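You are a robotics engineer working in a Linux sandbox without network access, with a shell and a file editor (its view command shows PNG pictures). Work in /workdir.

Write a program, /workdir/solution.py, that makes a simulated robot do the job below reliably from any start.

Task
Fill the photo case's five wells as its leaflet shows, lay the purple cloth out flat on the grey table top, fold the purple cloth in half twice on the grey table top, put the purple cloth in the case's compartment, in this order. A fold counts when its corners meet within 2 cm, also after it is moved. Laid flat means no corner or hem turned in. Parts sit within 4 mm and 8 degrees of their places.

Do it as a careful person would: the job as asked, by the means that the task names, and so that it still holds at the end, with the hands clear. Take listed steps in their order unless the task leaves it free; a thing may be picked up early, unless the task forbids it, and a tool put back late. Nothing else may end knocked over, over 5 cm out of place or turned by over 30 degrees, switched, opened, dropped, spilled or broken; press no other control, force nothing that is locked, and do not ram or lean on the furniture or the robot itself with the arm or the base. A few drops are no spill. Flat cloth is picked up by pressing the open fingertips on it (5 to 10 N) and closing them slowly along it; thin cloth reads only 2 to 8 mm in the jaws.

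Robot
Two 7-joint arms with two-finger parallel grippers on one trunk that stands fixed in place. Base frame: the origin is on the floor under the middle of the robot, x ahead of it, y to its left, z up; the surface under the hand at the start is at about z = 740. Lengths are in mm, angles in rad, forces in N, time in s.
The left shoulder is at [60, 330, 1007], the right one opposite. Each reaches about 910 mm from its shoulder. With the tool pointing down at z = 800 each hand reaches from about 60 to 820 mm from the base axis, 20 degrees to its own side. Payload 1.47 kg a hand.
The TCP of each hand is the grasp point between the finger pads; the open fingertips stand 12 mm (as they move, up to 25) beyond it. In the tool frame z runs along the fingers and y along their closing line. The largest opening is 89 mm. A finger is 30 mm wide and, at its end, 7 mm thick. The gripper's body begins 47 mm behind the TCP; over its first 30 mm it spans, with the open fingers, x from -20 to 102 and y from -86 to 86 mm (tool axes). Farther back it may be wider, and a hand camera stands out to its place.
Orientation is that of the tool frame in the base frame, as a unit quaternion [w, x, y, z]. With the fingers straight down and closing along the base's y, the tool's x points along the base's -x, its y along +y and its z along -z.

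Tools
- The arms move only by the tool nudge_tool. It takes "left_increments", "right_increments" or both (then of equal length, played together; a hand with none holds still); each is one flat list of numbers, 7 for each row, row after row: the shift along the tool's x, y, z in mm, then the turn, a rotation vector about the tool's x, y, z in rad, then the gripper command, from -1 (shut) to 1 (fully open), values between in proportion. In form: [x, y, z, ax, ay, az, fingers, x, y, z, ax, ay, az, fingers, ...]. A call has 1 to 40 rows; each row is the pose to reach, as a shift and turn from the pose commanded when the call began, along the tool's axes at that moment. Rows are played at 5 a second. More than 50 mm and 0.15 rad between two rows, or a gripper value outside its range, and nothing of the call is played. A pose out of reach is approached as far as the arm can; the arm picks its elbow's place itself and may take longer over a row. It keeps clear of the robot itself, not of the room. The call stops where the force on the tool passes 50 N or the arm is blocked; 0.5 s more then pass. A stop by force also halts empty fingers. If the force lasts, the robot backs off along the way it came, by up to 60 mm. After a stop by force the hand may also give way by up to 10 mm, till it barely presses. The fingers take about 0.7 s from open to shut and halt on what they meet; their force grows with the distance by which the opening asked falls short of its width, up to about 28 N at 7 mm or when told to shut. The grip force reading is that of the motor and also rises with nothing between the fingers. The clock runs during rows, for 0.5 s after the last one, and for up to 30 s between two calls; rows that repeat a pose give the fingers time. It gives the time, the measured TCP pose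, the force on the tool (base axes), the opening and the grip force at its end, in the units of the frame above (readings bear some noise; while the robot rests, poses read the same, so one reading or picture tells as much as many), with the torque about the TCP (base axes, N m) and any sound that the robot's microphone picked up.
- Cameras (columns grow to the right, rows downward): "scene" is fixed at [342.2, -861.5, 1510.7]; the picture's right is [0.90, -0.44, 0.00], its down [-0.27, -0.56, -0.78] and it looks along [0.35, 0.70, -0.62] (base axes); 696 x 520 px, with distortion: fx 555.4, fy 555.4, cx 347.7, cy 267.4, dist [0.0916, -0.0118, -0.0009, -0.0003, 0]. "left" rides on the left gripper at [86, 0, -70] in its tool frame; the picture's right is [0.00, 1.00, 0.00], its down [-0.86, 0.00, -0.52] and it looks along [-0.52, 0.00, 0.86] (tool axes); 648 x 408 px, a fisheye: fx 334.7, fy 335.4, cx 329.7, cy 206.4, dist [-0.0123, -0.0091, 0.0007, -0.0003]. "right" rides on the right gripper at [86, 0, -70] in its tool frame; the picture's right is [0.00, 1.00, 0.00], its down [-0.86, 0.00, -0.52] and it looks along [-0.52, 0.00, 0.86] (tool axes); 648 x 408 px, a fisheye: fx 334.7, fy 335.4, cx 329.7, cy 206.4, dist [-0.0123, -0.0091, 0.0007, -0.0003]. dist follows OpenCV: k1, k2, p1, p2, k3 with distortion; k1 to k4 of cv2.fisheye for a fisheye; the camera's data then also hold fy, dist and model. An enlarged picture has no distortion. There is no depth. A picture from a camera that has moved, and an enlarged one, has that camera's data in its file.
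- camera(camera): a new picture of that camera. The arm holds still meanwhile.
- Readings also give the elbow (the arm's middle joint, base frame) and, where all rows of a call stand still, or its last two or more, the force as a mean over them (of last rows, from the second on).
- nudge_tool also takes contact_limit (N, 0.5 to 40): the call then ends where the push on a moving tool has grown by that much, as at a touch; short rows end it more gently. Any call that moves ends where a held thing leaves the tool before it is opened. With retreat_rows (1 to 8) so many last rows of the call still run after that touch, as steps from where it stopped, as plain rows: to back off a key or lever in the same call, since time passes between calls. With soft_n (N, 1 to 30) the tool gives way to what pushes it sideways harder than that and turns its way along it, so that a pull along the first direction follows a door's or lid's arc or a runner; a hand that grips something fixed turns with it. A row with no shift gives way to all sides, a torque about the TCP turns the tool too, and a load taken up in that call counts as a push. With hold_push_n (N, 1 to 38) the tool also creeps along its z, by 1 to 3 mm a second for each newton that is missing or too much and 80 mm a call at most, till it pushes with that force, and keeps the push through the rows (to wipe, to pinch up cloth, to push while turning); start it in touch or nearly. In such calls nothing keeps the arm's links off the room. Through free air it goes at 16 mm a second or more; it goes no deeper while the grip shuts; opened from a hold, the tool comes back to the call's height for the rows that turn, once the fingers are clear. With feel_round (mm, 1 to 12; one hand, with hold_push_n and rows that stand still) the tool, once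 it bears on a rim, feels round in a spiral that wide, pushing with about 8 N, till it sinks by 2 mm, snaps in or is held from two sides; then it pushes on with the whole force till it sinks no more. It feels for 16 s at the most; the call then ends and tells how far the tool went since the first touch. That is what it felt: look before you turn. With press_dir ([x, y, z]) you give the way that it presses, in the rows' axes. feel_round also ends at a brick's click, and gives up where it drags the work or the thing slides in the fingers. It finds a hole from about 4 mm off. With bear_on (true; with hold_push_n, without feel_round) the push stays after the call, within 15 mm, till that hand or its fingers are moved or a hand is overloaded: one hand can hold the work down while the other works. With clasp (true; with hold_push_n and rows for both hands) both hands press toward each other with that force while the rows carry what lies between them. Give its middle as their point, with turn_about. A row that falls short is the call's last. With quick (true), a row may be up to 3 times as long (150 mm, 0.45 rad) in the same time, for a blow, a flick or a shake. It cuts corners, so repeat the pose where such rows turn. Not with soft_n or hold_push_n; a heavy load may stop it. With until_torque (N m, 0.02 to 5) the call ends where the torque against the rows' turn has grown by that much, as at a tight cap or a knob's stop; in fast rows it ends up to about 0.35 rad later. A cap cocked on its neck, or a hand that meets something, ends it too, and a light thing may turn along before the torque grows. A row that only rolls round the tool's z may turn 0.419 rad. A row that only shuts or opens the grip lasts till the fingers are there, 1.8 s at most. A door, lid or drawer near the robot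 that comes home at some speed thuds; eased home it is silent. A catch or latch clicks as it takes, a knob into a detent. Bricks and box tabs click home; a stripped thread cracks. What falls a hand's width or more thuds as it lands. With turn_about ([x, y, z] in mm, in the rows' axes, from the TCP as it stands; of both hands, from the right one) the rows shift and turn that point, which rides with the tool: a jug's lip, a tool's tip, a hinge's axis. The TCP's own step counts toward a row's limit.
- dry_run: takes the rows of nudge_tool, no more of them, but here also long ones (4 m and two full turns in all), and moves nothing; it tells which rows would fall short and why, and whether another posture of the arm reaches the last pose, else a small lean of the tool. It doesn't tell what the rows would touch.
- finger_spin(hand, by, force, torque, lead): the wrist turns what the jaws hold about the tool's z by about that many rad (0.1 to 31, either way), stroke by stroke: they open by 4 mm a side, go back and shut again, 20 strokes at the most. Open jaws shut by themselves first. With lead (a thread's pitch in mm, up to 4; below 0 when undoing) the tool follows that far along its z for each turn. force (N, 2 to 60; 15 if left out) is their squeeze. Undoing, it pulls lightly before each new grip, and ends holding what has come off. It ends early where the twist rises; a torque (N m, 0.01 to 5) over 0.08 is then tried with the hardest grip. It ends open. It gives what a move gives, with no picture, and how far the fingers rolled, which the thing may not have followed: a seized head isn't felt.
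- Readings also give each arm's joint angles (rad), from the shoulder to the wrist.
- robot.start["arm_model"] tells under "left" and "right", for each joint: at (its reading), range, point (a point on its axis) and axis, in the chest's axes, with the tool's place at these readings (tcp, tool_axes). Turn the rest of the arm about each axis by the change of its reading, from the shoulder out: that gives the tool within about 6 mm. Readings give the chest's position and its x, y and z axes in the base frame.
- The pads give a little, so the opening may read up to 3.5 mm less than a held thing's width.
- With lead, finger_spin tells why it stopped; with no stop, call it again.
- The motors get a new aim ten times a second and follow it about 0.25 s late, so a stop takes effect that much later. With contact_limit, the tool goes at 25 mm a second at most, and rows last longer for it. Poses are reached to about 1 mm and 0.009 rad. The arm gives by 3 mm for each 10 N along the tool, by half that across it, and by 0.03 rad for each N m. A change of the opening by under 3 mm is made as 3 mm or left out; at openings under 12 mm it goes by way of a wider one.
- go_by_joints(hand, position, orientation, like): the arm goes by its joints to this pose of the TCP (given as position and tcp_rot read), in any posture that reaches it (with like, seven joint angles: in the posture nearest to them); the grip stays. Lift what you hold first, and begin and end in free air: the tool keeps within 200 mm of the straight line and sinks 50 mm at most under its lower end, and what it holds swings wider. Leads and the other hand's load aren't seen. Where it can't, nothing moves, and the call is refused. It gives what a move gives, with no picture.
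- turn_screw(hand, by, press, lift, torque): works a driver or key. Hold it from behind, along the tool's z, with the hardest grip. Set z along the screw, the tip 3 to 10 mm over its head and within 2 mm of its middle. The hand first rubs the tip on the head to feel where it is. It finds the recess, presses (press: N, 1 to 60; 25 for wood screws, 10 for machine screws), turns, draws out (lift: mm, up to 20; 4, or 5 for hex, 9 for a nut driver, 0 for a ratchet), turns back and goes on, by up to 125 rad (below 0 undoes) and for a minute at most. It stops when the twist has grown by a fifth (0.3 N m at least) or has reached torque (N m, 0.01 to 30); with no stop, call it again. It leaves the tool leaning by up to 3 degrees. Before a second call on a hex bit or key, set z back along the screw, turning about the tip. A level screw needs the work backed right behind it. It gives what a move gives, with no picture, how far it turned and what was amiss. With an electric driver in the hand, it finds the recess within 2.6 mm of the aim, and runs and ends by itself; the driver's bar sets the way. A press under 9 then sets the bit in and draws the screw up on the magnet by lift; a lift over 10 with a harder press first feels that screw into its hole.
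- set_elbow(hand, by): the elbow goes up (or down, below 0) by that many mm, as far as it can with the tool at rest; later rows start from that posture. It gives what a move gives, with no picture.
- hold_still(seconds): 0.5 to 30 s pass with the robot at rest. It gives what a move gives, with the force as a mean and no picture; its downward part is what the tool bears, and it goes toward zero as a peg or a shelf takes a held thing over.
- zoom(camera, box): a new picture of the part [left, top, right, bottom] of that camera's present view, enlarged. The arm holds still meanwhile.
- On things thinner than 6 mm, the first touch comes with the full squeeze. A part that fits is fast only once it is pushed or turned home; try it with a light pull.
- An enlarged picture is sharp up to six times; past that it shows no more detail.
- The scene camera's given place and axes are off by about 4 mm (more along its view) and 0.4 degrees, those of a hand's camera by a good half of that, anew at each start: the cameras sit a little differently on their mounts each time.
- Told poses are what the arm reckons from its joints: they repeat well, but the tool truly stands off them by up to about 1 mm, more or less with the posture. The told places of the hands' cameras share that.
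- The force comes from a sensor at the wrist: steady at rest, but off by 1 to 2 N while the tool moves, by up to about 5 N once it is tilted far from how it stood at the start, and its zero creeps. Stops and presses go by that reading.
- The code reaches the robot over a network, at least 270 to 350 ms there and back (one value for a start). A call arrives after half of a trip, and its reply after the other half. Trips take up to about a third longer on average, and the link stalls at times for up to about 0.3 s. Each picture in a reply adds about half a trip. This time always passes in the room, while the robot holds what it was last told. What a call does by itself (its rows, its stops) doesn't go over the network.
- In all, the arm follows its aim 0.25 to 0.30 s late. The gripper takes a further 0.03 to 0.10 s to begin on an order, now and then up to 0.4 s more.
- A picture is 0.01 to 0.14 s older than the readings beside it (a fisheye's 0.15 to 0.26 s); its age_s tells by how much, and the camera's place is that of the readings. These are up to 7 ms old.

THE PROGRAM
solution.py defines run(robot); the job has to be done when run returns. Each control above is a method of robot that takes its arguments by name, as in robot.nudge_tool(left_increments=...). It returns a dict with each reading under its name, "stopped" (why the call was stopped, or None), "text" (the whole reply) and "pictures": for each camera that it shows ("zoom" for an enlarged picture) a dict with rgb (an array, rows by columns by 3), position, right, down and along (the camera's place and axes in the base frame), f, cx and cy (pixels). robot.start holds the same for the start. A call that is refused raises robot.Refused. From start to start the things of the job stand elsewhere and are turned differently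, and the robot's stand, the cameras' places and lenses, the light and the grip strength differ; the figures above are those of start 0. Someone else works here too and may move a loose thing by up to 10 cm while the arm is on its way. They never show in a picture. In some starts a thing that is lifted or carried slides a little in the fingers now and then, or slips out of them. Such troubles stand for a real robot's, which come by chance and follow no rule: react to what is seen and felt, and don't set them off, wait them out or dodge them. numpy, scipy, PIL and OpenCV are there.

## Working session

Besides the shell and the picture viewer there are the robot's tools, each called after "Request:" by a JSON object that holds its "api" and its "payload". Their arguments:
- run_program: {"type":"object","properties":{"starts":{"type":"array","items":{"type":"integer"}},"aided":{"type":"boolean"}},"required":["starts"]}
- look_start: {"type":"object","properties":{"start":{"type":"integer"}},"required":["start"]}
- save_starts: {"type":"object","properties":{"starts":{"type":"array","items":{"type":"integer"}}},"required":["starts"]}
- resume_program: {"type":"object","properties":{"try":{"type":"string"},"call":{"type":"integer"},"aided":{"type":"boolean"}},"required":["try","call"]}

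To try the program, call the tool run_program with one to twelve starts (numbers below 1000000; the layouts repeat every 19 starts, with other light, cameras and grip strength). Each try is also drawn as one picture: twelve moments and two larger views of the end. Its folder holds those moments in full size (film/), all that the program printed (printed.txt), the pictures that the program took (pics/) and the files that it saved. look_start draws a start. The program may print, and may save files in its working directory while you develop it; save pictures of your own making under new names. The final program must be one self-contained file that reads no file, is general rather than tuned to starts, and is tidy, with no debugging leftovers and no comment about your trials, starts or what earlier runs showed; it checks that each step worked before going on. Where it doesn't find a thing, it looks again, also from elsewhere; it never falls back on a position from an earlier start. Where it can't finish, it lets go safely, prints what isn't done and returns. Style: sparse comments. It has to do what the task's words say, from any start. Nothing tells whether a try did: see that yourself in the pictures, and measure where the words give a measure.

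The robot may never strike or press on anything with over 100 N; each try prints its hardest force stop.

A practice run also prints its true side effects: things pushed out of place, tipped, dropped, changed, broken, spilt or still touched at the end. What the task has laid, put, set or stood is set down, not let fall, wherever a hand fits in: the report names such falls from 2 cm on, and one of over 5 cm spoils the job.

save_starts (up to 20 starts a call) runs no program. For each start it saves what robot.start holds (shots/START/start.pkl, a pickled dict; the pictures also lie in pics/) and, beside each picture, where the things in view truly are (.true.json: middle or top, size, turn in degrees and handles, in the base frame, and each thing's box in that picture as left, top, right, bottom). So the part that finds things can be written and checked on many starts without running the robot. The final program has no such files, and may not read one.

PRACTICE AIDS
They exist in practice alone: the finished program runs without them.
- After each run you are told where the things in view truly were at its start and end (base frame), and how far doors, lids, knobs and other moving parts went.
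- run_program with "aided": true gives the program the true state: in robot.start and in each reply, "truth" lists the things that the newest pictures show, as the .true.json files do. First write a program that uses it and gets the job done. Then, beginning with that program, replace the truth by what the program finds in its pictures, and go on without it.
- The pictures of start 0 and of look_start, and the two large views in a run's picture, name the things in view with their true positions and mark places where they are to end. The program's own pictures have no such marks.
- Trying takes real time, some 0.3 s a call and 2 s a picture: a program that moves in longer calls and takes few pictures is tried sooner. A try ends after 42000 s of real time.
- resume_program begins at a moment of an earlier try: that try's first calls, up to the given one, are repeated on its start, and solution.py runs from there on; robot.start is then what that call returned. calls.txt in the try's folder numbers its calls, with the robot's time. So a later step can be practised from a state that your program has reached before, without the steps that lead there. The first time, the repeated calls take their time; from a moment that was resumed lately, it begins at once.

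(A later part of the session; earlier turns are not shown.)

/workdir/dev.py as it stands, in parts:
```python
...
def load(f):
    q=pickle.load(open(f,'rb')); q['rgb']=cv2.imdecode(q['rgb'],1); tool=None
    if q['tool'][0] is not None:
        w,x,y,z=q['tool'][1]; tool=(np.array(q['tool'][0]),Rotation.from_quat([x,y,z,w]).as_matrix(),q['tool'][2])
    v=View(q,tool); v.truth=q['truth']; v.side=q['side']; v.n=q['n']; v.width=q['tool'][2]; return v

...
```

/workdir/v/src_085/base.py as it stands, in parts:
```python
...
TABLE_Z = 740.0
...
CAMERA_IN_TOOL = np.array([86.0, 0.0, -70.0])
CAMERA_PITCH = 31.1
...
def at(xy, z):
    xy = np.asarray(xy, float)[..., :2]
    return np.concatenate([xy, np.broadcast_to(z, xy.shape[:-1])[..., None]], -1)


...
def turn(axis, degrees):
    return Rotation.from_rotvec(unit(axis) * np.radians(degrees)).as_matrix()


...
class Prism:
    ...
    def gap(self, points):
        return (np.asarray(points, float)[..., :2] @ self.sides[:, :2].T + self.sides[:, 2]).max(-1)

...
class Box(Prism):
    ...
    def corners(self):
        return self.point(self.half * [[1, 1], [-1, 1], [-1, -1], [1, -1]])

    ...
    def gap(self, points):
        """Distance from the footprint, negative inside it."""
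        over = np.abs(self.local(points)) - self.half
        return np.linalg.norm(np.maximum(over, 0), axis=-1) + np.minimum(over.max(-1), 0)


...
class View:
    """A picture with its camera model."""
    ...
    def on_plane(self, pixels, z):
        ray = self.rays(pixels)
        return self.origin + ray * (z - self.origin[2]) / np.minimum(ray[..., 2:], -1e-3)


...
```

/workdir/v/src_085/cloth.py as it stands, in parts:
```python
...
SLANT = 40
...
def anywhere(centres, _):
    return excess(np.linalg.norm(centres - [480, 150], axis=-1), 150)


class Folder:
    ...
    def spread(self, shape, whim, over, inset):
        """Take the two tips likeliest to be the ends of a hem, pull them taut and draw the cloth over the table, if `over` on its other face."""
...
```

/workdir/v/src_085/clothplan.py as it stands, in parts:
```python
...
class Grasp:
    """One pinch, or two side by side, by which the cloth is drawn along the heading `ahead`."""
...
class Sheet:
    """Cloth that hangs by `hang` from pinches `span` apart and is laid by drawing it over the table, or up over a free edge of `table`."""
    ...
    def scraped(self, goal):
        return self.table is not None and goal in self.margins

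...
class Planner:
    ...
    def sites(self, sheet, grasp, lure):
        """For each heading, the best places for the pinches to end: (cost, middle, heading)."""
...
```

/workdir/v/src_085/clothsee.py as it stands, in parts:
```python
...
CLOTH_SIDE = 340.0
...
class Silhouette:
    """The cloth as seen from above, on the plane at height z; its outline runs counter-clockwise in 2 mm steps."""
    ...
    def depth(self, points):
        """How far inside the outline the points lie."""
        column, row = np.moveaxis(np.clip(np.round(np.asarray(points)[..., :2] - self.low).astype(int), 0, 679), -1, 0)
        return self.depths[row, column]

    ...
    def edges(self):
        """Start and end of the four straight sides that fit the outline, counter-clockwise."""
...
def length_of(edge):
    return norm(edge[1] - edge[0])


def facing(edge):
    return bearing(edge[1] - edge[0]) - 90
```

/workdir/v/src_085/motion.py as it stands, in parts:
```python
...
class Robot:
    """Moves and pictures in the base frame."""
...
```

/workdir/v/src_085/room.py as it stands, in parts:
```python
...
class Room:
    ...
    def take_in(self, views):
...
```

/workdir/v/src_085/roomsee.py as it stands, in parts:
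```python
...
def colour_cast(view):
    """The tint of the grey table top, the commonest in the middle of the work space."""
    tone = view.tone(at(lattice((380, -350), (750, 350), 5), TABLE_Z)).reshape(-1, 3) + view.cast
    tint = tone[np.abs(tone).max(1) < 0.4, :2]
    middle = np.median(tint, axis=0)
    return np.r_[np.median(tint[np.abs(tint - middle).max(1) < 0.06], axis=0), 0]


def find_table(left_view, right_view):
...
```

View /workdir/v/a.png

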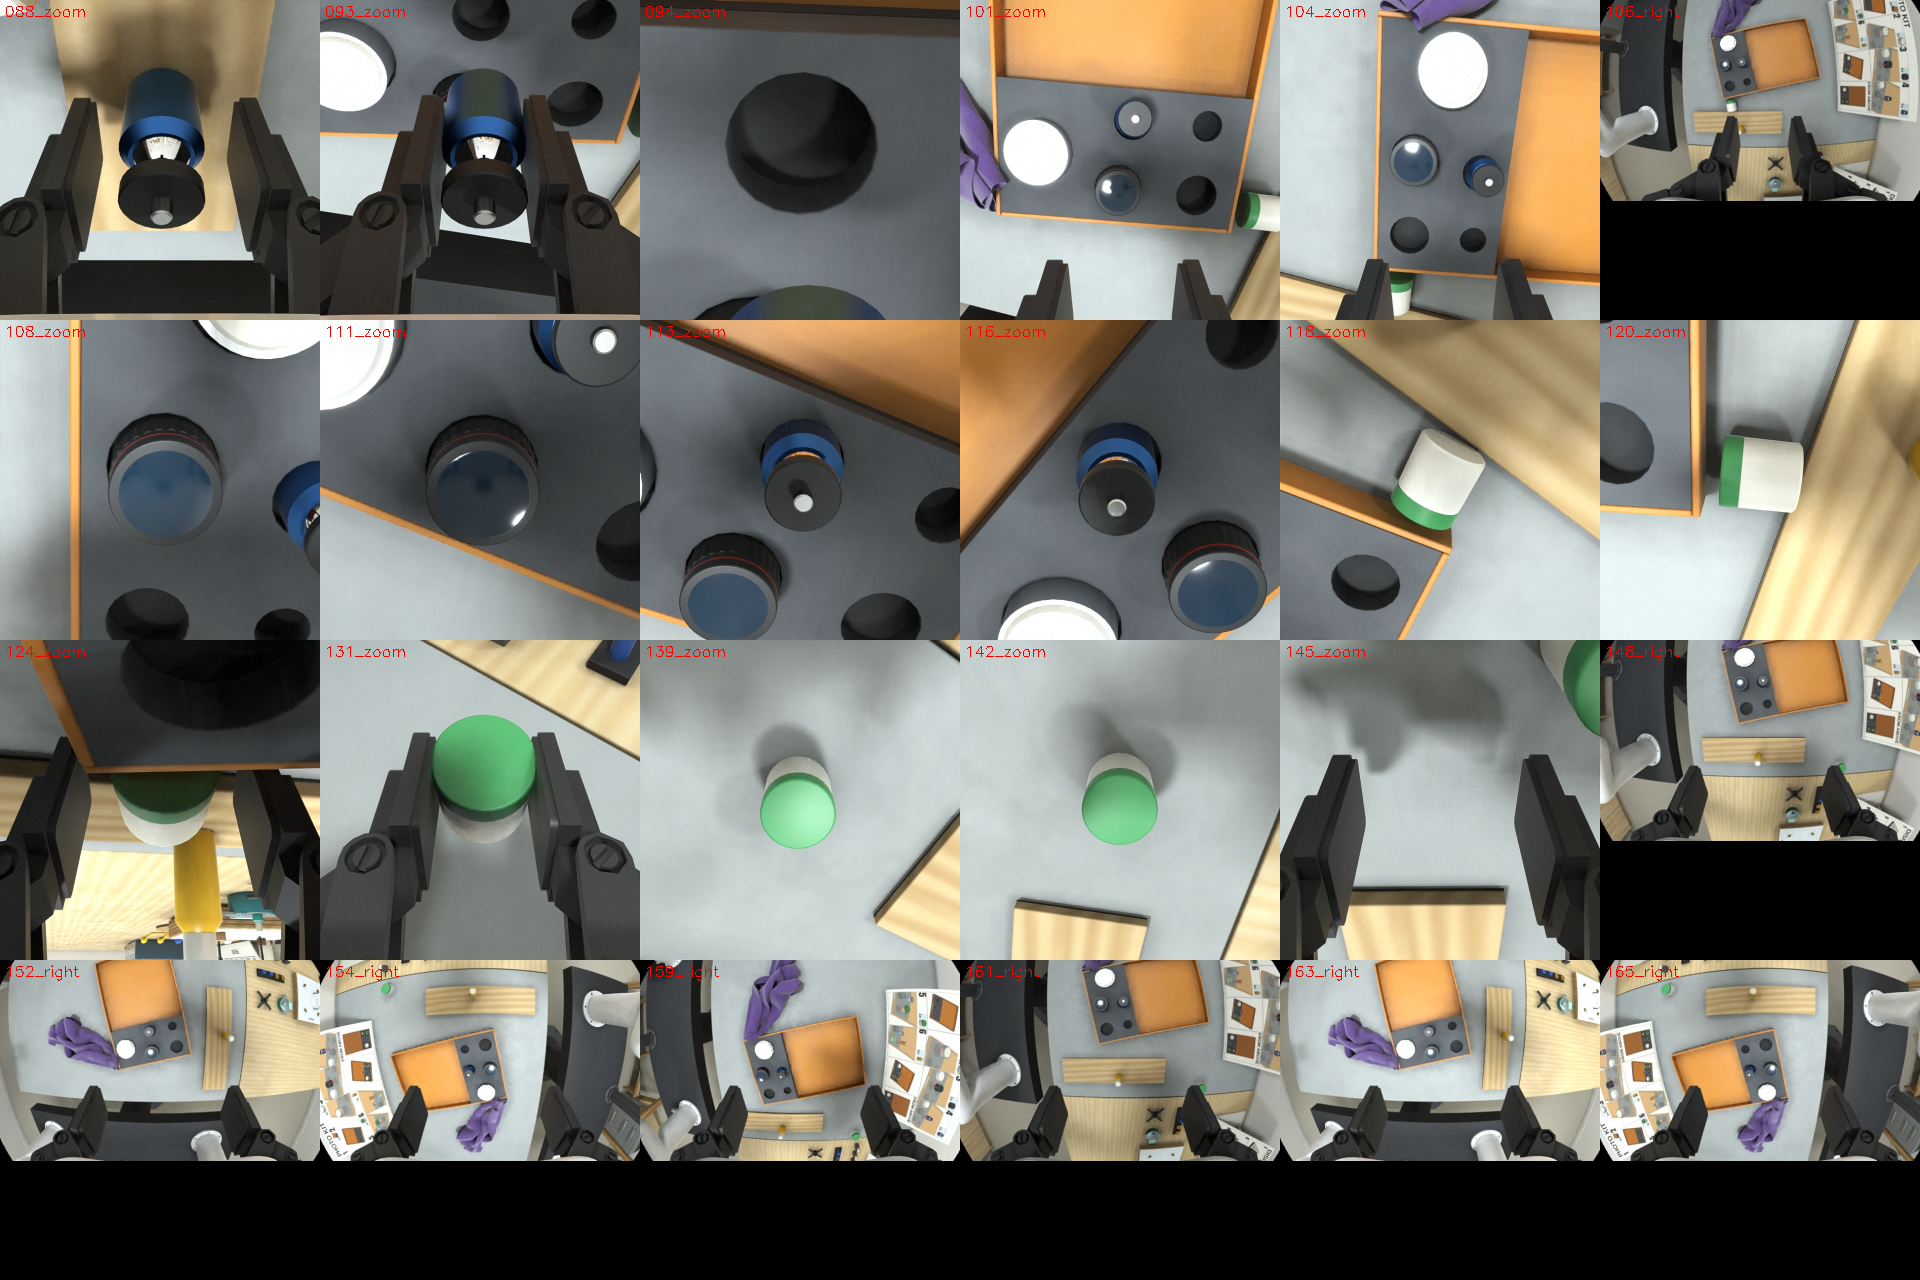

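View /workdir/v/b.png

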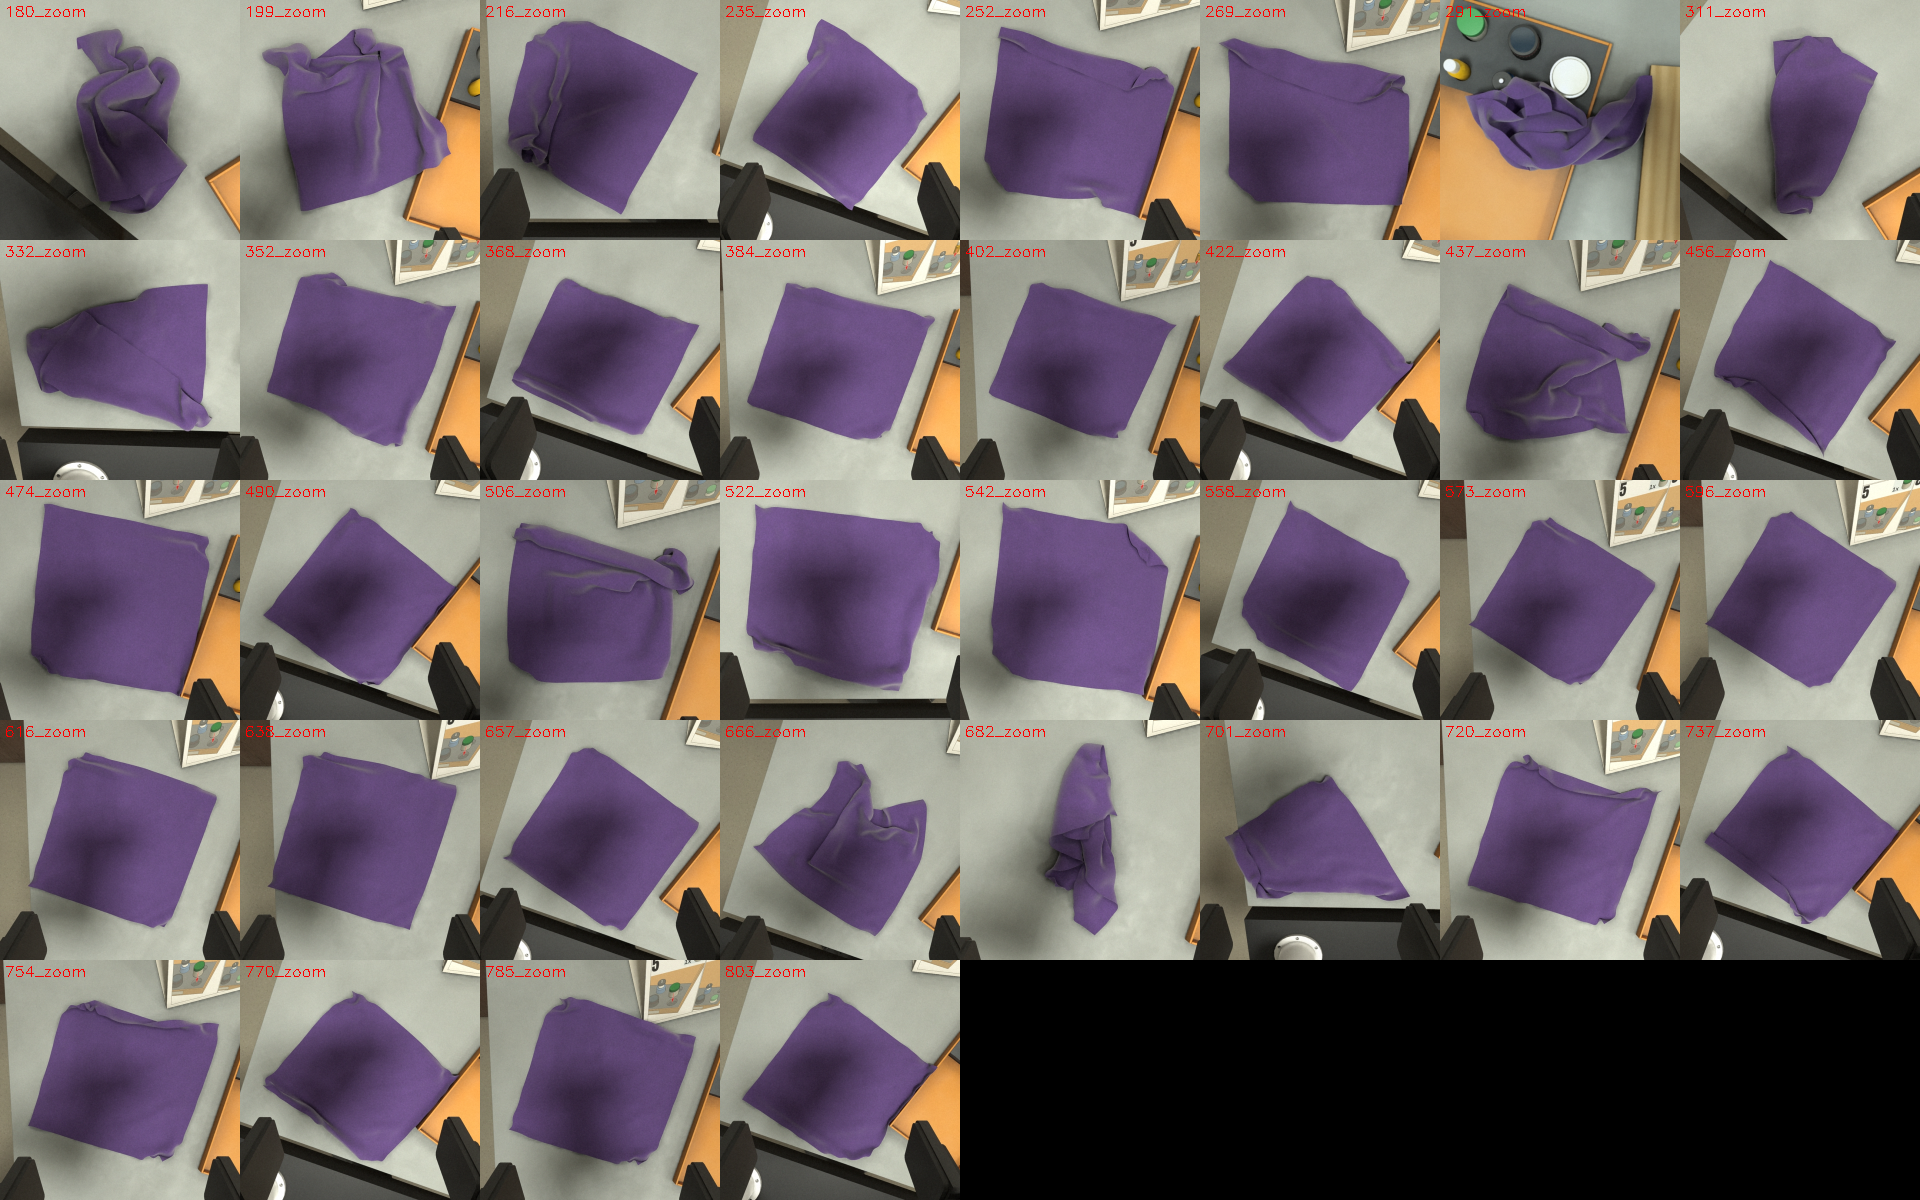

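```bash
cd /workdir; cat src/clothplan.py
```

```text
# ---------------------------------------------------------------- planning the cloth's ways

LEANS = np.array([(0, 90), *product((10, 20, 32, 45, 58), range(0, 360, 30))])
LEAN_AXES = np.array([turn(at(heading(way), 0), angle) @ tool_axes(0) for angle, way in LEANS])
BOTH_TIPS_LEVEL = (LEANS[:, 1] % 180 == 90) & (LEANS[:, 0] < 40)
HOVER = 70.0


def excess(value, scale):
    return (np.maximum(value, 0) / scale) ** 2


def pitch_of(rot, yaw):
    """The hand's lean within the plane of what it pinches; a change of it wrings the cloth."""
    return np.degrees(np.arcsin(rot[..., :2, 2] @ heading(yaw)))


class Grasp:
    """One pinch, or two side by side, by which the cloth is drawn along the heading `ahead`."""

    def __init__(self, ahead, opening, hands, spots, flips, slant=0):
        self.ahead, self.opening, self.hands, self.flips = ahead, opening, hands, flips
        self.start = [(tip, closing + flip, slant * np.sign(flip)) for (tip, closing), flip in zip(spots, flips)]
        tips = np.array([tip[:2] for tip, _ in spots])
        self.middle, self.span = tips.mean(0), norm(tips[0] - tips[-1])
        self.sides = tuple(np.sign((tips - self.middle) @ heading(ahead + 90)))
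        self.staggers, self.pitch_play = [], 20.0

    def frame(self, middle, ahead, height, span=0, slant=0):
        """Each hand's fingertip point, yaw and roll; with a slant the wrist leads and the fingertips trail."""
        return [(at(middle + side * span / 2 * heading(ahead + 90), TABLE_Z + height), ahead + flip, slant * np.sign(flip))
                for side, flip in zip(self.sides, self.flips)]


class Sheet:
    """Cloth that hangs by `hang` from pinches `span` apart and is laid by drawing it over the table, or up over a free edge of `table`."""

    def __init__(self, span, hang, run_up, end_height, slant=0, table=None, tug=0):
        self.span, self.hang, self.end_height, self.slant, self.table = span, hang, end_height, slant, table
        self.tug, self.run, self.top, self.width = tug, hang + run_up + tug, hang + 18, max(span + 42, 170)
        self.margins = {0: 32, 270: 32}

    def scraped(self, goal):
        return self.table is not None and goal in self.margins

    def lead_in(self, ends, goal):
        """How far behind those ends the cloth is let down."""
        if self.scraped(goal):
            return (ends - self.table.centre) @ heading(goal) + self.table.half @ np.abs(heading(goal)) + self.margins[goal]
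        return np.full(ends.shape[:-1], self.run)

    def carry(self, grasp, middle, ahead, end, goal, span):
        swing, last = wrap(goal - ahead), end - (self.lead_in(end, goal) - 100 * self.scraped(goal)) * heading(goal)
        steps = np.linspace(0, 1, int(abs(swing) / 25) + 2)[1:]
        return [grasp.frame(middle + s * (last - middle), ahead + s * swing, self.top, span) for s in steps]

    def lay(self, grasp, end, goal):
        """The table's edge, or else a shallow glide, sweeps the lower hem backward instead of tucking it under."""
        if self.scraped(goal):
            first = [(self.lead_in(end, goal), height, 4, 0) for height in (self.top, self.hang - 110)]
        else:
            first = [(self.run - 8, self.hang + 8, 4, 0), (self.hang - 15 + self.tug, self.hang - 18, 4, 0.3)]
        return [grasp.frame(end - back * heading(goal), goal, height, self.span - slack, share * self.slant)
                for back, height, slack, share in (*first, (36 + 0.3 * self.tug, 36, 1, 1), (0, self.end_height, 0, 1))]


class Planner:
    def __init__(self, robot, room):
        self.robot, self.room = robot, room
        self.resting = {hand: Posture(hand, hand.rest()[0], tool_axes(180)).balls for hand in robot.hands}

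    def grasps(self, ahead, opening, spots, slant=0):
        """Every way to give the spots (place, closing direction) to the hands."""
        spots = [(at(xy, self.room.ground(xy) + (7.5 if slant else 0)), closing) for xy, closing in spots]
        if max(self.room.table.gap(tip) for tip, _ in spots) > -8:
            return []
        return [Grasp(ahead, opening, hands, spots, flips, slant) for hands in permutations(self.robot.hands, len(spots))
                for flips in product((90, -90), repeat=len(spots))]

    def leans(self, hand, tip, yaw, roll, opening, before, pitch, play):
        """The cheapest postures that put the fingertips there and follow on from the one before, near that pitch if one is given."""
        rots = turn(UP, yaw) @ turn([1, 0, 0], roll) @ LEAN_AXES
        positions = tip + 14 * np.abs(rots[:, 2:, 0]) * UP - tip_length(opening) * rots[..., 2]
        stack = Posture(hand, positions, rots)
        good, costs = stack.ease > 0, excess(LEANS[:, 0], 65) + excess(0.15 - stack.ease, 0.4)
        if tip[2] < TABLE_Z + 30:
            good &= hand.reaches(positions + HOVER * UP, rots) & (BOTH_TIPS_LEVEL | bool(before and roll))
            if roll and not before:
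                good &= hand.reaches(positions - (HOVER + 15) * rots[..., 2], rots)
            costs += LEANS[:, 0] / 40
        if pitch is not None:
            costs += ((pitch_of(rots, yaw) - pitch) / play) ** 2
        if before:
            good &= np.abs(stack.roll - before.roll) < 2.2
            costs += 2 * (1 - rots[..., 2] @ before.rot[:, 2])
        for k in sorted(np.flatnonzero(good), key=costs.__getitem__)[:24]:
            widths = (opening,) if before or roll else (opening, opening / 2, 0)
            if all(self.room.clearance(hand, positions[k] + 6 * UP, rots[k], width) > 4 for width in widths):
                yield costs[k], Posture(hand, positions[k], rots[k])

    def crossed(self, grasp, frame):
        first, second = (tip[:2] for tip, *_ in frame)
        return unit(first - second) @ left_of(unit(first + second)) * np.sign(grasp.hands[0].shoulder[1]) < -0.6

    def apart(self, grasp, pair, starting):
        """Whether the arms stay clear of each other in those postures and, near the table, on the way up from them."""
        if len(pair) == 1:
            return all(ball_gap(pair[0][1].balls, balls) > 30 for hand, balls in self.resting.items() if hand not in grasp.hands)
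        for rises in [(0, 0), (HOVER, HOVER)][:1 + (pair[0][1].position[2] < TABLE_Z + 60)] + grasp.staggers * starting:
            arms = [Posture(hand, posture.position + rise * UP, posture.rot).balls for hand, (_, posture), rise in zip(grasp.hands, pair, rises)]
            if ball_gap(*arms) < 4:
                return False
        return True

    def steer(self, grasp, frames, holding=False, pitches=None):
        """The cost of passing the frames and each hand's poses on the way, or None."""
        total, route = 0.0, {hand: [] for hand in grasp.hands}
        postures = [Posture(hand, hand.pos, hand.rot) if holding else None for hand in grasp.hands]
        kept = pitches or [pitch_of(hand.rot, hand.yaw()) if holding else None for hand in grasp.hands]
        for frame in frames:
            if len(frame) == 2 and self.crossed(grasp, frame):
                return None
            for breadth in (1, 16):
                choices = [list(islice(self.leans(hand, *aim, 10 if aim[2] else 30 if before else grasp.opening, before, pitch, grasp.pitch_play), breadth))
                           for hand, aim, before, pitch in zip(grasp.hands, frame, postures, kept)]
                ranked = sorted(product(*choices), key=lambda pair: sum(cost for cost, _ in pair))
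                best = next((pair for pair in ranked if self.apart(grasp, pair, frame is grasp.start)), None)
                if best:
                    break
            else:
                return None
            total, postures = total + sum(cost for cost, _ in best), [posture for _, posture in best]
            for hand, posture in zip(grasp.hands, postures):
                route[hand].append((posture.position, posture.rot, None))
        needed = [[pitch_of(pose[1], aim[1]) for pose, aim in zip(poses, aims)] for poses, aims in zip(route.values(), zip(*frames))]
        if kept[0] is None and np.ptp(needed, axis=1).max() > 3:
            return self.steer(grasp, frames, pitches=[max(values, key=abs) * 0.9 for values in needed])
        return total, route

    def sites(self, sheet, grasp, lure):
        """For each heading, the best places for the pinches to end: (cost, middle, heading)."""
        room, found = self.room, []
        grid = lattice((230, -250), (860, 480), 5)[:, ::3].reshape(-1, 2)
        for goal in range(0, 360, 15):
            ahead, across = heading(goal), heading(goal + 90)
            if sum(side * across @ unit(hand.shoulder[:2]) for hand, side in zip(grasp.hands, grasp.sides)) < -0.8:
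                continue
            lying, swept = (Box((16 - back) / 2 * ahead, goal, back + 16, sheet.width)
                            for back in (sheet.hang + 16, sheet.run))
            ends = grid[room.table.gap(grid[:, None] + lying.corners()).max(1) < 12]
            spare = [np.min([thing.gap(ends[:, None] + box.outline(4)).min(1) for thing in room.furniture()]
                            + [box.gap(np.vstack([room.case.corners(), room.case.centre]) - ends[:, None]).min(1)], axis=0) for box in (lying, swept)]
            costs = (excess(room.table.gap(ends[:, None] + lying.corners()).max(1) + 22, 18)
                     + excess(32 - spare[0], 22) + excess(8 - spare[0], 4) + excess(15 - spare[1], 30)
                     + lure(ends + lying.centre, goal))
            lead_in = sheet.lead_in(ends, goal)
            starts, near = ends - lead_in[:, None] * ahead, 170 if sheet.scraped(goal) else 255
            costs += excess(lead_in - 32 - sheet.run, 100) if sheet.scraped(goal) else excess(room.table.gap(starts) + 20, 70)
            for hand, side in zip(grasp.hands, grasp.sides):
                for middles, low, high, scale in ((ends, 255, 680, 70), (starts, near, 700 - 0.3 * sheet.top, 140)):
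                    distance = np.linalg.norm(middles + side * sheet.span / 2 * across - hand.shoulder[:2], axis=1)
                    costs += excess(distance - high, scale) + excess(low - distance, 40)
            for _ in range(2 if len(ends) else 0):
                best = costs.argmin()
                found.append((costs[best], ends[best], goal))
                costs[np.linalg.norm(ends - ends[best], axis=1) < 45] = np.inf
        return [site for site in found if site[0] < 40]

    def best_way(self, grasps, sheet, lure, frames, holding=False, fit=None, outlook=None):
        """Of the grasps (cost, grasp) and all sites, the cheapest that the arms can do: (grasp, end, heading, route)."""
        sites, ranked = {}, []
        for cost, grasp in grasps:
            first = (0,) if holding else self.steer(grasp, [grasp.start])
            if first:
                key = frozenset(zip(grasp.hands, grasp.sides))
                if key not in sites:
                    sites[key] = self.sites(sheet, grasp, lure)
                for price, end, goal in sites[key]:
                    price += excess(abs(wrap(goal - grasp.ahead)), 90) + (outlook(grasp, goal) if outlook else 0)
                    ranked.append((cost + first[0] + price, grasp, end, goal))
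        best, solved = (np.inf, None), 0
        for cost, grasp, end, goal in sorted(ranked, key=lambda way: way[0])[:200]:
            if cost > best[0] or solved > 14:
                break
            steered = (fit is None or fit(*end, goal)) and self.steer(grasp, frames(grasp, end, goal), holding)
            if steered:
                best, solved = min(best, (cost + steered[0], (grasp, end, goal, steered[1])), key=lambda way: way[0]), solved + 1
        if best[1]:  # dev
            say("  way", best[0], [(h.side[0], t.round().tolist()[:2], round(y)) for h, (t, y, _) in zip(best[1][0].hands, best[1][0].start)], round(best[1][0].ahead), "->", best[1][1], best[1][2], [[round(pitch_of(p[1], bearing(p[1][:, 1]) - 90)) for p in r] for r in best[1][3].values()])
        return best[1]
```

View /workdir/v/c.png

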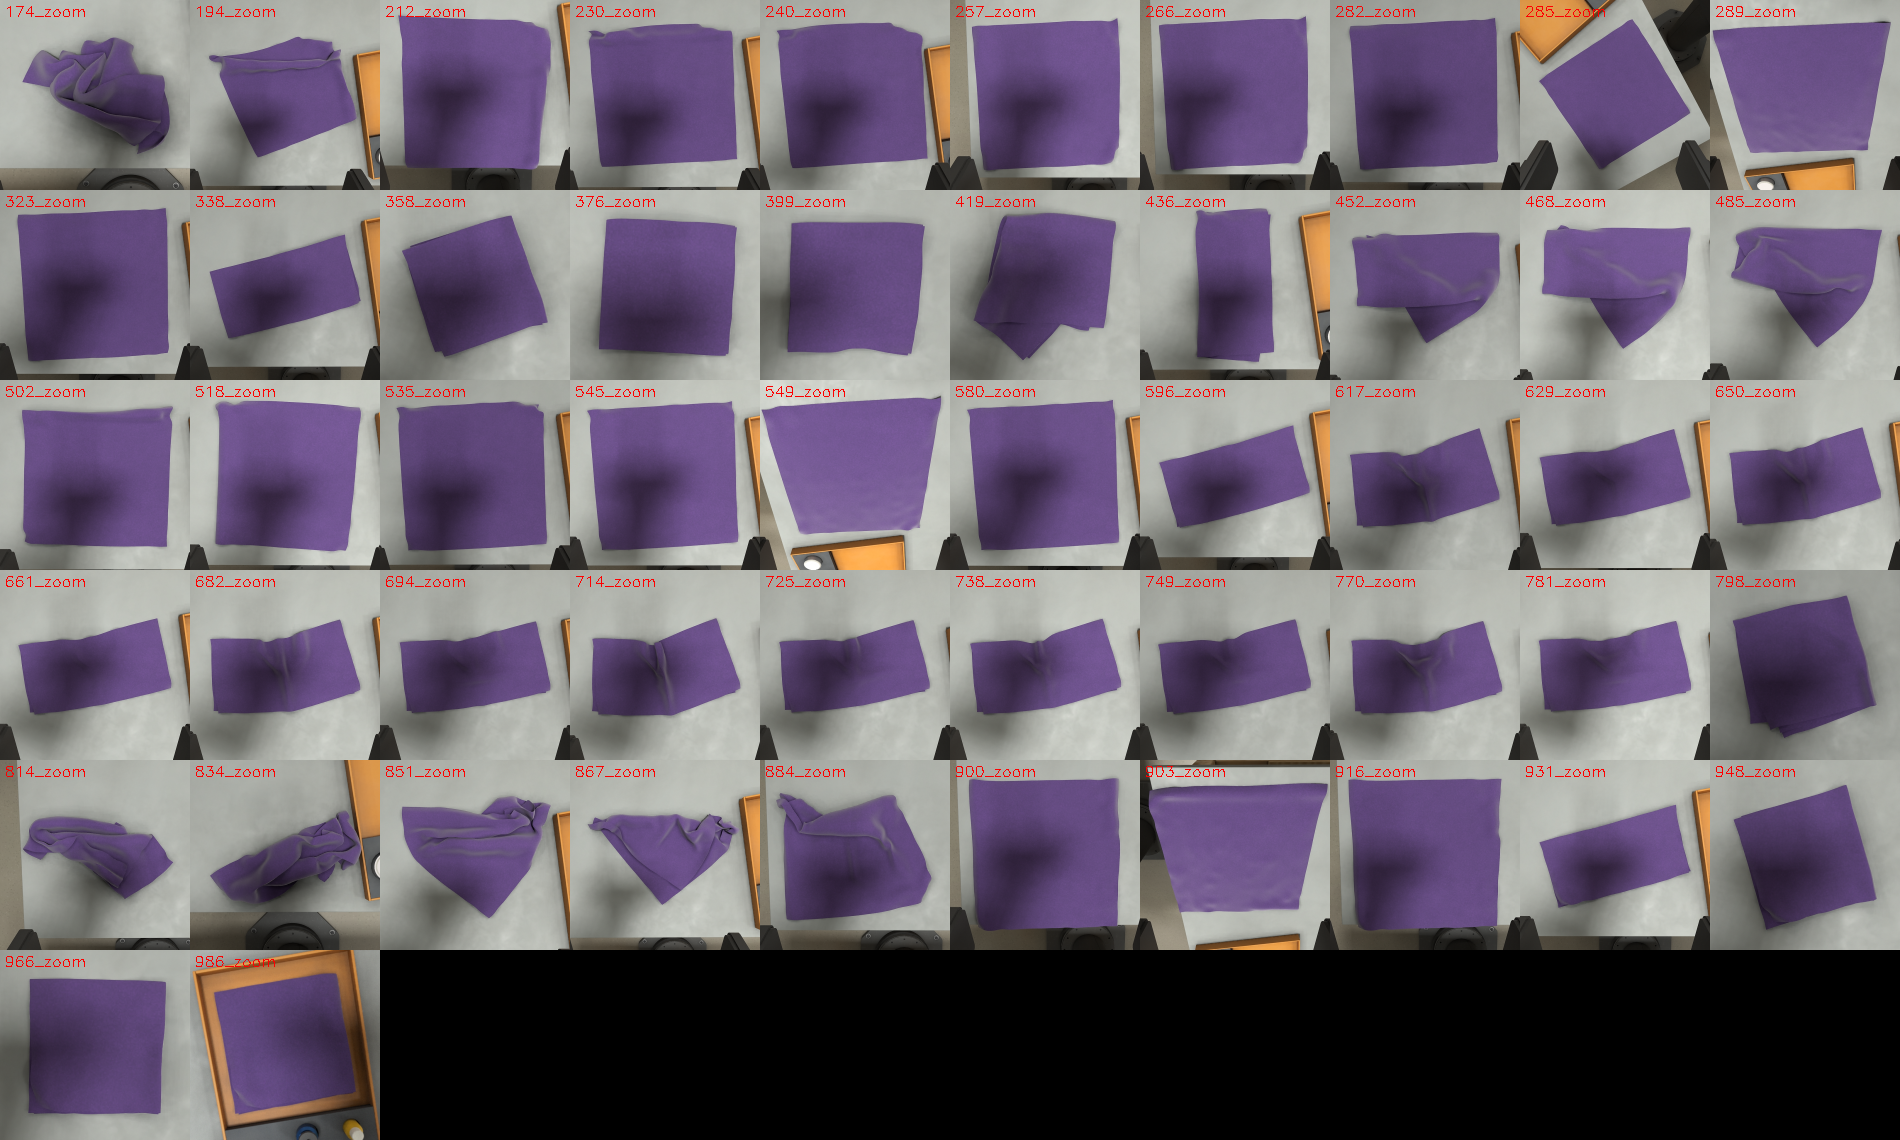

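Request:
{"api": "save_starts", "payload": {"starts": [262,264]}}

```text
shots/262: start.pkl, pics/000_scene.true.json, pics/000_right.true.json, pics/000_left.true.json
shots/264: start.pkl, pics/000_scene.true.json, pics/000_right.true.json, pics/000_left.true.json
```

```bash
cd /workdir; sed -n 1,40p src/base.py; sed -n 40,80p dev.py; cat > v/rounds.py <<'E'
import glob,json,collections
key=lambda f:int(f.split('/')[-1].split('_')[0])
R=collections.defaultdict(list)
for d in sorted(glob.glob('runs/070_*')+glob.glob('runs/075_*')+glob.glob('runs/080_*')+glob.glob('runs/085_*')):
    J=[json.load(open(f)) for f in sorted(glob.glob(d+'/pics/*_zoom.json'),key=key)]
    J=[j for j in J if j['position'][2]>1100 and j['position'][1]>-100]
    first=next((i for i,j in enumerate(J) if j['along'][2]>-0.9),None)
    n=int(d.split('start')[1]); R[n%19].append((n,first,len(J)))
for k in sorted(R): print(k,R[k])
E
./py v/rounds.py
```

```text
from contextlib import suppress
from functools import cache, cached_property
from itertools import cycle, islice, permutations, product

import cv2
import numpy as np
from scipy import ndimage
from scipy.interpolate import BPoly
from scipy.spatial import ConvexHull
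from scipy.spatial.transform import Rotation

TABLE_Z = 740.0
UP = np.array([0.0, 0.0, 1.0])
MAX_OPENING = 89.0
CAMERA_IN_TOOL = np.array([86.0, 0.0, -70.0])
CAMERA_PITCH = 31.1
GRIPPER_BODY = np.array([[[-24, -52, -90], [24, 52, -47]], [[-58, -20, -123], [-24, 20, -85]],
                         [[-37, -52, -160], [37, 52, -90]], [[-45, -55, -270], [45, 55, -160]],
                         [[74, -14, -101], [110, 14, -68]]], float)


class GiveUp(Exception):
    """A step cannot be finished."""


# ---------------------------------------------------------------- geometry

def norm(v):
    return float(np.linalg.norm(v))


def unit(v):
    v = np.asarray(v, float)
    return v / np.maximum(np.linalg.norm(v, axis=-1, keepdims=True), 1e-9)


def dot(a, b):
    return (a * b).sum(-1)


        if t: s.say('   true',np.int32(t['own_corners']).tolist(),t['lies_open'],t['top_z'],'d',[round(norm(np.subtract(t['own_corners'][i],t['own_corners'][j]))) for i,j in ((0,1),(1,2),(2,3),(3,0),(0,2),(1,3))]); return np.array(t['own_corners'])
def cam_pose(cam_at,yaw,pitch):
    R=tool_axes(yaw,pitch); return np.array(cam_at,float)-R@CAMERA_IN_TOOL,R
def load(f):
    q=pickle.load(open(f,'rb')); q['rgb']=cv2.imdecode(q['rgb'],1); tool=None
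    if q['tool'][0] is not None:
        w,x,y,z=q['tool'][1]; tool=(np.array(q['tool'][0]),Rotation.from_quat([x,y,z,w]).as_matrix(),q['tool'][2])
    v=View(q,tool); v.truth=q['truth']; v.side=q['side']; v.n=q['n']; v.width=q['tool'][2]; return v

def say(*a): print(*[np.round(x,1).tolist() if isinstance(x,(np.ndarray,float)) else x for x in a],file=Spy.me.log if hasattr(Spy,'me') else sys.stdout)
class TrueRoom:
    def __init__(s,x):
        sys.path.insert(0,'/workdir'); T={}
        for c in ['scene','left','right']:
            for t in json.load(open(f'/workdir/shots/{x.no%19}/pics/000_{c}.true.json'))['things']: T[t['name']]=t
        s.table=Box(T['grey table top']['top'],0,787,910); c=T['orange photo case']; s.case=Box(c['centre'],c['yaw']+90,336,216,766); s.cloth=np.array(T['purple cloth']['centre'][:2])
import glob
def views(d): return [load(f) for f in sorted(glob.glob(d+'/pk/*.pkl'))]
0 [(228, 11, 18), (247, 32, 59), (266, 8, 13)]
1 [(229, 6, 11), (248, 6, 11), (267, 6, 11)]
2 [(230, 6, 13), (249, 6, 13), (268, 5, 10)]
3 [(231, 12, 18), (250, 5, 13), (269, 5, 11)]
4 [(232, 7, 14), (251, 6, 13), (270, 6, 11)]
5 [(233, 7, 13), (252, 6, 28), (271, 6, 12)]
6 [(234, 7, 12), (253, 8, 25), (272, 6, 16)]
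7 [(235, 6, 12), (254, 5, 11)]
8 [(255, 6, 36)]
9 [(237, 5, 24), (256, 5, 10)]
10 [(238, 19, 30), (257, 7, 15)]
11 [(239, 6, 11), (258, None, 0)]
12 [(240, 6, 11), (259, 6, 14)]
13 [(241, 8, 13), (260, 6, 11)]
14 [(242, 5, 10), (261, 6, 11)]
15 [(224, 5, 10), (243, 11, 18), (262, None, 35)]
16 [(225, 6, 12), (244, 4, 10), (263, 5, 11)]
17 [(226, 5, 13), (245, 6, 12), (264, None, 0)]
18 [(227, 6, 13), (246, 5, 12), (265, 9, 51)]
```

```bash
cd /workdir; cat > v/rp.py <<'E'
import glob,json,sys
from dev import *
import dev
run=sys.argv[1]; no=int(run.split('start')[1]); key=lambda f:int(f.split('/')[-1].split('_')[0])
class Api: pass
api=Api(); api.start=pickle.load(open(f'shots/{no}/start.pkl','rb'))
robot=Robot(api); room=Room(robot)
def loadj(f,cast=(0,0,0)):
    j=json.load(open(f[:-4]+'.json')); j['rgb']=cv2.imread(f)[...,::-1]; v=View(j,cast=cast)
    rot=np.array([-v.axes[:,1],v.axes[:,0],v.axes[:,2]]).T@turn([0,1,0],CAMERA_PITCH)
    return View(j,(v.origin-rot@CAMERA_IN_TOOL,rot,88.9),np.zeros(6),cast)
W=[f for f in sorted(glob.glob(run+'/pics/*_left.png')+glob.glob(run+'/pics/*_right.png'),key=key) if key(f)>0]
vs=[loadj(f) for f in W[:2]]
for v in vs: v.cast=colour_cast(v)
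room.table=find_table(*vs); room.take_in(vs)
print('table',room.table.centre,room.table.half,'case ymax',room.case.corners()[:,1].max())
f=Folder(robot,room)
Z=[z for z in sorted(glob.glob(run+'/pics/*_zoom.png'),key=key) if json.load(open(z[:-4]+'.json'))['position'][2]>1150]
def shape_of(z):
    v=loadj(z,vs[0].cast); return Silhouette(v,v.on_plane(v.size/2,TABLE_Z)[:2],TABLE_Z+2)
if __name__=='__main__':
    f.pinch=lambda *a:False
    for z in Z[int(sys.argv[2]):int(sys.argv[3])]:
        s=shape_of(z); print(key(z),s.centre.round(),round(s.share,2),[round(float(s.depth(c))) for c in s.edges[:,0]],[round(length_of(e)) for e in s.edges],round(facing(s.edges[0])%90))
        f.spread(s,0,False,18)
    sheet=Sheet(CLOTH_SIDE-42,310,90,18,-SLANT,room.table)
    for hands in (robot.hands,robot.hands[::-1]):
        g=Grasp(0,50,hands,[(at([400,300],740),0),(at([400,0],740),0)],(90,90))
        print([(round(c,1),e.tolist(),a) for c,e,a in sorted(f.planner.sites(sheet,g,lambda c,goal:anywhere(c,goal)+1.5*(not sheet.scraped(goal))),key=lambda s:s[0])[:8]])
    print('leaflet',room.leaflet.gap(np.array([[650,100],[650,200],[700,200],[620,50]])))
E
timeout 550 ./py v/rp.py runs/085_start262 9 24 2>&1 | cut -c1-230
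```

```text
  room [599.5, -14.0] [464.1, -131.9] 162.8 [324.0, 154.7]
table [599.5 -14. ] [398.5 460. ] case ymax 20.92865201404655
352 [539. 180.] 0.84 [-16, -4, -15, 1] [331, 339, 260, 323] 69
  way 16.0 [('r', [630.0, -2.0], -103), ('l', [693.0, 282.0], 95)] -13 -> [545.0, 260.0] 0 [[0, 0, 0, 0, 0, 0, 0], [0, -9, -9, -9, -10, -9, -9]]
  neat same 0 [np.float64(7.947469249181269)] 6.9
368 [383. 217.] 0.85 [-14, 1, -6, -11] [303, 337, 277, 342] 84
  way 7.9 [('r', [513.0, 55.0], -89), ('l', [511.0, 352.0], 82)] 0 -> [545.0, 260.0] 0 [[0, 0, 0, 0, 0, 0, 0], [0, -9, -9, -9, -10, -9, -9]]
  neat same 0 [np.float64(4.0611549701970535)] 4.1
384 [537. 193.] 0.9 [-24, 2, -1, -6] [319, 340, 293, 340] 70
  way 7.7 [('r', [627.0, 4.0], -109), ('l', [695.0, 290.0], 81)] -13 -> [545.0, 260.0] 0 [[0, 0, 0, 0, 0, 0, 0], [0, -9, -9, -9, -10, -9, -9]]
  neat same 0 [np.float64(3.840076079752789)] 3.8
402 [551. 200.] 0.89 [-17, -3, -9, -6] [319, 342, 289, 340] 66
  way 8.5 [('r', [631.0, 5.0], -111), ('l', [713.0, 290.0], 73)] -16 -> [545.0, 260.0] 0 [[-10, -10, -9, -9, -9, -9, 0], [0, -9, -9, -9, -10, -9, -9]]
  neat same 0 [np.float64(3.7574877381798326)] 3.8
422 [395. 199.] 0.9 [-14, 1, -32, 1] [280, 339, 332, 342] 68
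  way 20.3 [('r', [466.0, 11.0], -123), ('l', [562.0, 280.0], 96)] -20 -> [650.0, 145.0] 345 [[0, 0, 0, 0, 0, 0, 0], [0, 0, 0, 0, 0, 0, 0]]
  neat same 345 [np.float64(11.45434209659616)] 7.1
437 [541. 161.] 0.59 [2, 5, -13, -48] [181, 279, 300, 313] 78
  way 19.5 [('r', [590.0, 33.0], -101), ('l', [680.0, 224.0], -114)] -25 -> [650.0, 145.0] 345 [[0, 0, 0, 0, 0, 0, 0], [0, 0, 0, 0, 0, 0, 0]]
  neat same 345 [np.float64(16.66637932373526)] 14.8
456 [416. 225.] 0.87 [-1, -2, -6, -8] [312, 336, 287, 335] 79
  way 9.8 [('r', [509.0, 66.0], -116), ('l', [574.0, 344.0], 82)] -13 -> [650.0, 145.0] 345 [[0, 0, 0, 0, 0, 0, 0], [0, 0, 0, 0, 0, 0, 0]]
  neat same 345 [np.float64(6.954222102803449)] 7.0
474 [524. 155.] 0.96 [-9, -12, -1, -27] [327, 344, 335, 333] 81
  way 20.8 [('l', [697.0, 284.0], 171), ('r', [435.0, 317.0], 176)] 83 -> [290.0, 240.0] 165 [[-10, -10, -9, -9, -5, -5, -9, -9, -9, -8], [-32, -28, -32, -28, -28, -28, -28, -28, -26, -20]]
  neat same 165 [np.float64(8.232140939949776)] 6.5
490 [392. 179.] 0.96 [-24, 1, -8, -1] [333, 321, 340, 339] 73
  way 14.0 [('r', [491.0, -5.0], -109), ('l', [568.0, 260.0], 87)] -16 -> [545.0, 260.0] 0 [[0, 0, 0, 0, 0, 0, 0], [0, -9, -9, -9, -10, -9, -9]]
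  neat same 0 [np.float64(10.137864443591688)] 4.5
506 [553. 149.] 0.6 [-10, -4, -12, -28] [211, 308, 267, 277] 78
  way 18.0 [('l', [470.0, 267.0], 237), ('r', [450.0, 34.0], -87)] -185 -> [290.0, 240.0] 165 [[0, 0, 0, 0, 0, 0, 0], [0, 0, 0, 0, 0, 0, 0]]
  neat same 165 [np.float64(14.88954204099664)] 14.9
522 [397. 193.] 0.79 [-12, -28, -2, -15] [322, 342, 257, 301] 74
  way 9.9 [('r', [492.0, 40.0], -120), ('l', [534.0, 321.0], 88)] -9 -> [650.0, 145.0] 345 [[0, 0, 0, 0, 0, 0, 0], [0, 0, 0, 0, 0, 0, 0]]
  neat same 345 [np.float64(7.134171635599637)] 7.1
542 [525. 165.] 0.92 [-8, -36, -4, -30] [313, 337, 337, 331] 83
  way 22.3 [('l', [420.0, 307.0], 48), ('r', [361.0, 47.0], 79)] -193 -> [290.0, 240.0] 165 [[0, 0, 0, 0, 0, 0, 0], [0, 0, 5, 5, 5, 0, 0]]
  neat same 165 [np.float64(13.134351190078053)] 11.6
558 [391. 227.] 0.93 [-8, -23, 1, -27] [333, 334, 312, 339] 84
  way 15.1 [('r', [218.0, 98.0], -188), ('l', [487.0, 68.0], -184)] -96 -> [545.0, 260.0] 0 [[0, 0, 0, 0, 0, 0, 0, 0, 0, 0], [0, 9, 9, 9, 9, 9, 9, 10, 9, 9]]
  neat same 0 [np.float64(5.8323517399195115)] 5.8
573 [551. 220.] 0.96 [-24, -11, -19, 1] [342, 339, 325, 330] 55
  way 18.0 [('r', [599.0, 11.0], -123), ('l', [738.0, 271.0], 83)] -28 -> [545.0, 260.0] 0 [[0, 0, 0, 0, 0, 0, 0, 0], [0, -9, -9, -9, -9, -10, -9, -9]]
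  neat same 0 [np.float64(9.809749270698042)] 8.7
596 [553. 219.] 0.97 [-26, -7, -20, 2] [339, 338, 334, 335] 57
  way 13.6 [('r', [599.0, 11.0], -124), ('l', [747.0, 247.0], 59)] -32 -> [545.0, 260.0] 0 [[0, 0, 0, 0, 0, 0, 0, 0], [0, -9, -9, -9, -9, -10, -9, -9]]
  neat same 0 [np.float64(5.38759324457476)] 5.4
[(np.float64(1.5), [590.0, 255.0], 0), (np.float64(1.6), [650.0, 145.0], 345), (np.float64(1.8), [545.0, 260.0], 0), (np.float64(2.1), [620.0, 180.0], 345), (np.float64(2.2), [650.0, 120.0], 330), (np.float64(3.1), [605.0, 125.0],
[(np.float64(2.0), [290.0, 240.0], 165), (np.float64(3.0), [335.0, 235.0], 165), (np.float64(3.3), [290.0, 220.0], 180), (np.float64(4.0), [350.0, 280.0], 150), (np.float64(4.2), [275.0, 265.0], 180), (np.float64(4.5), [395.0, 410
leaflet [39.         97.0911615  67.52297832 74.08175135]
```

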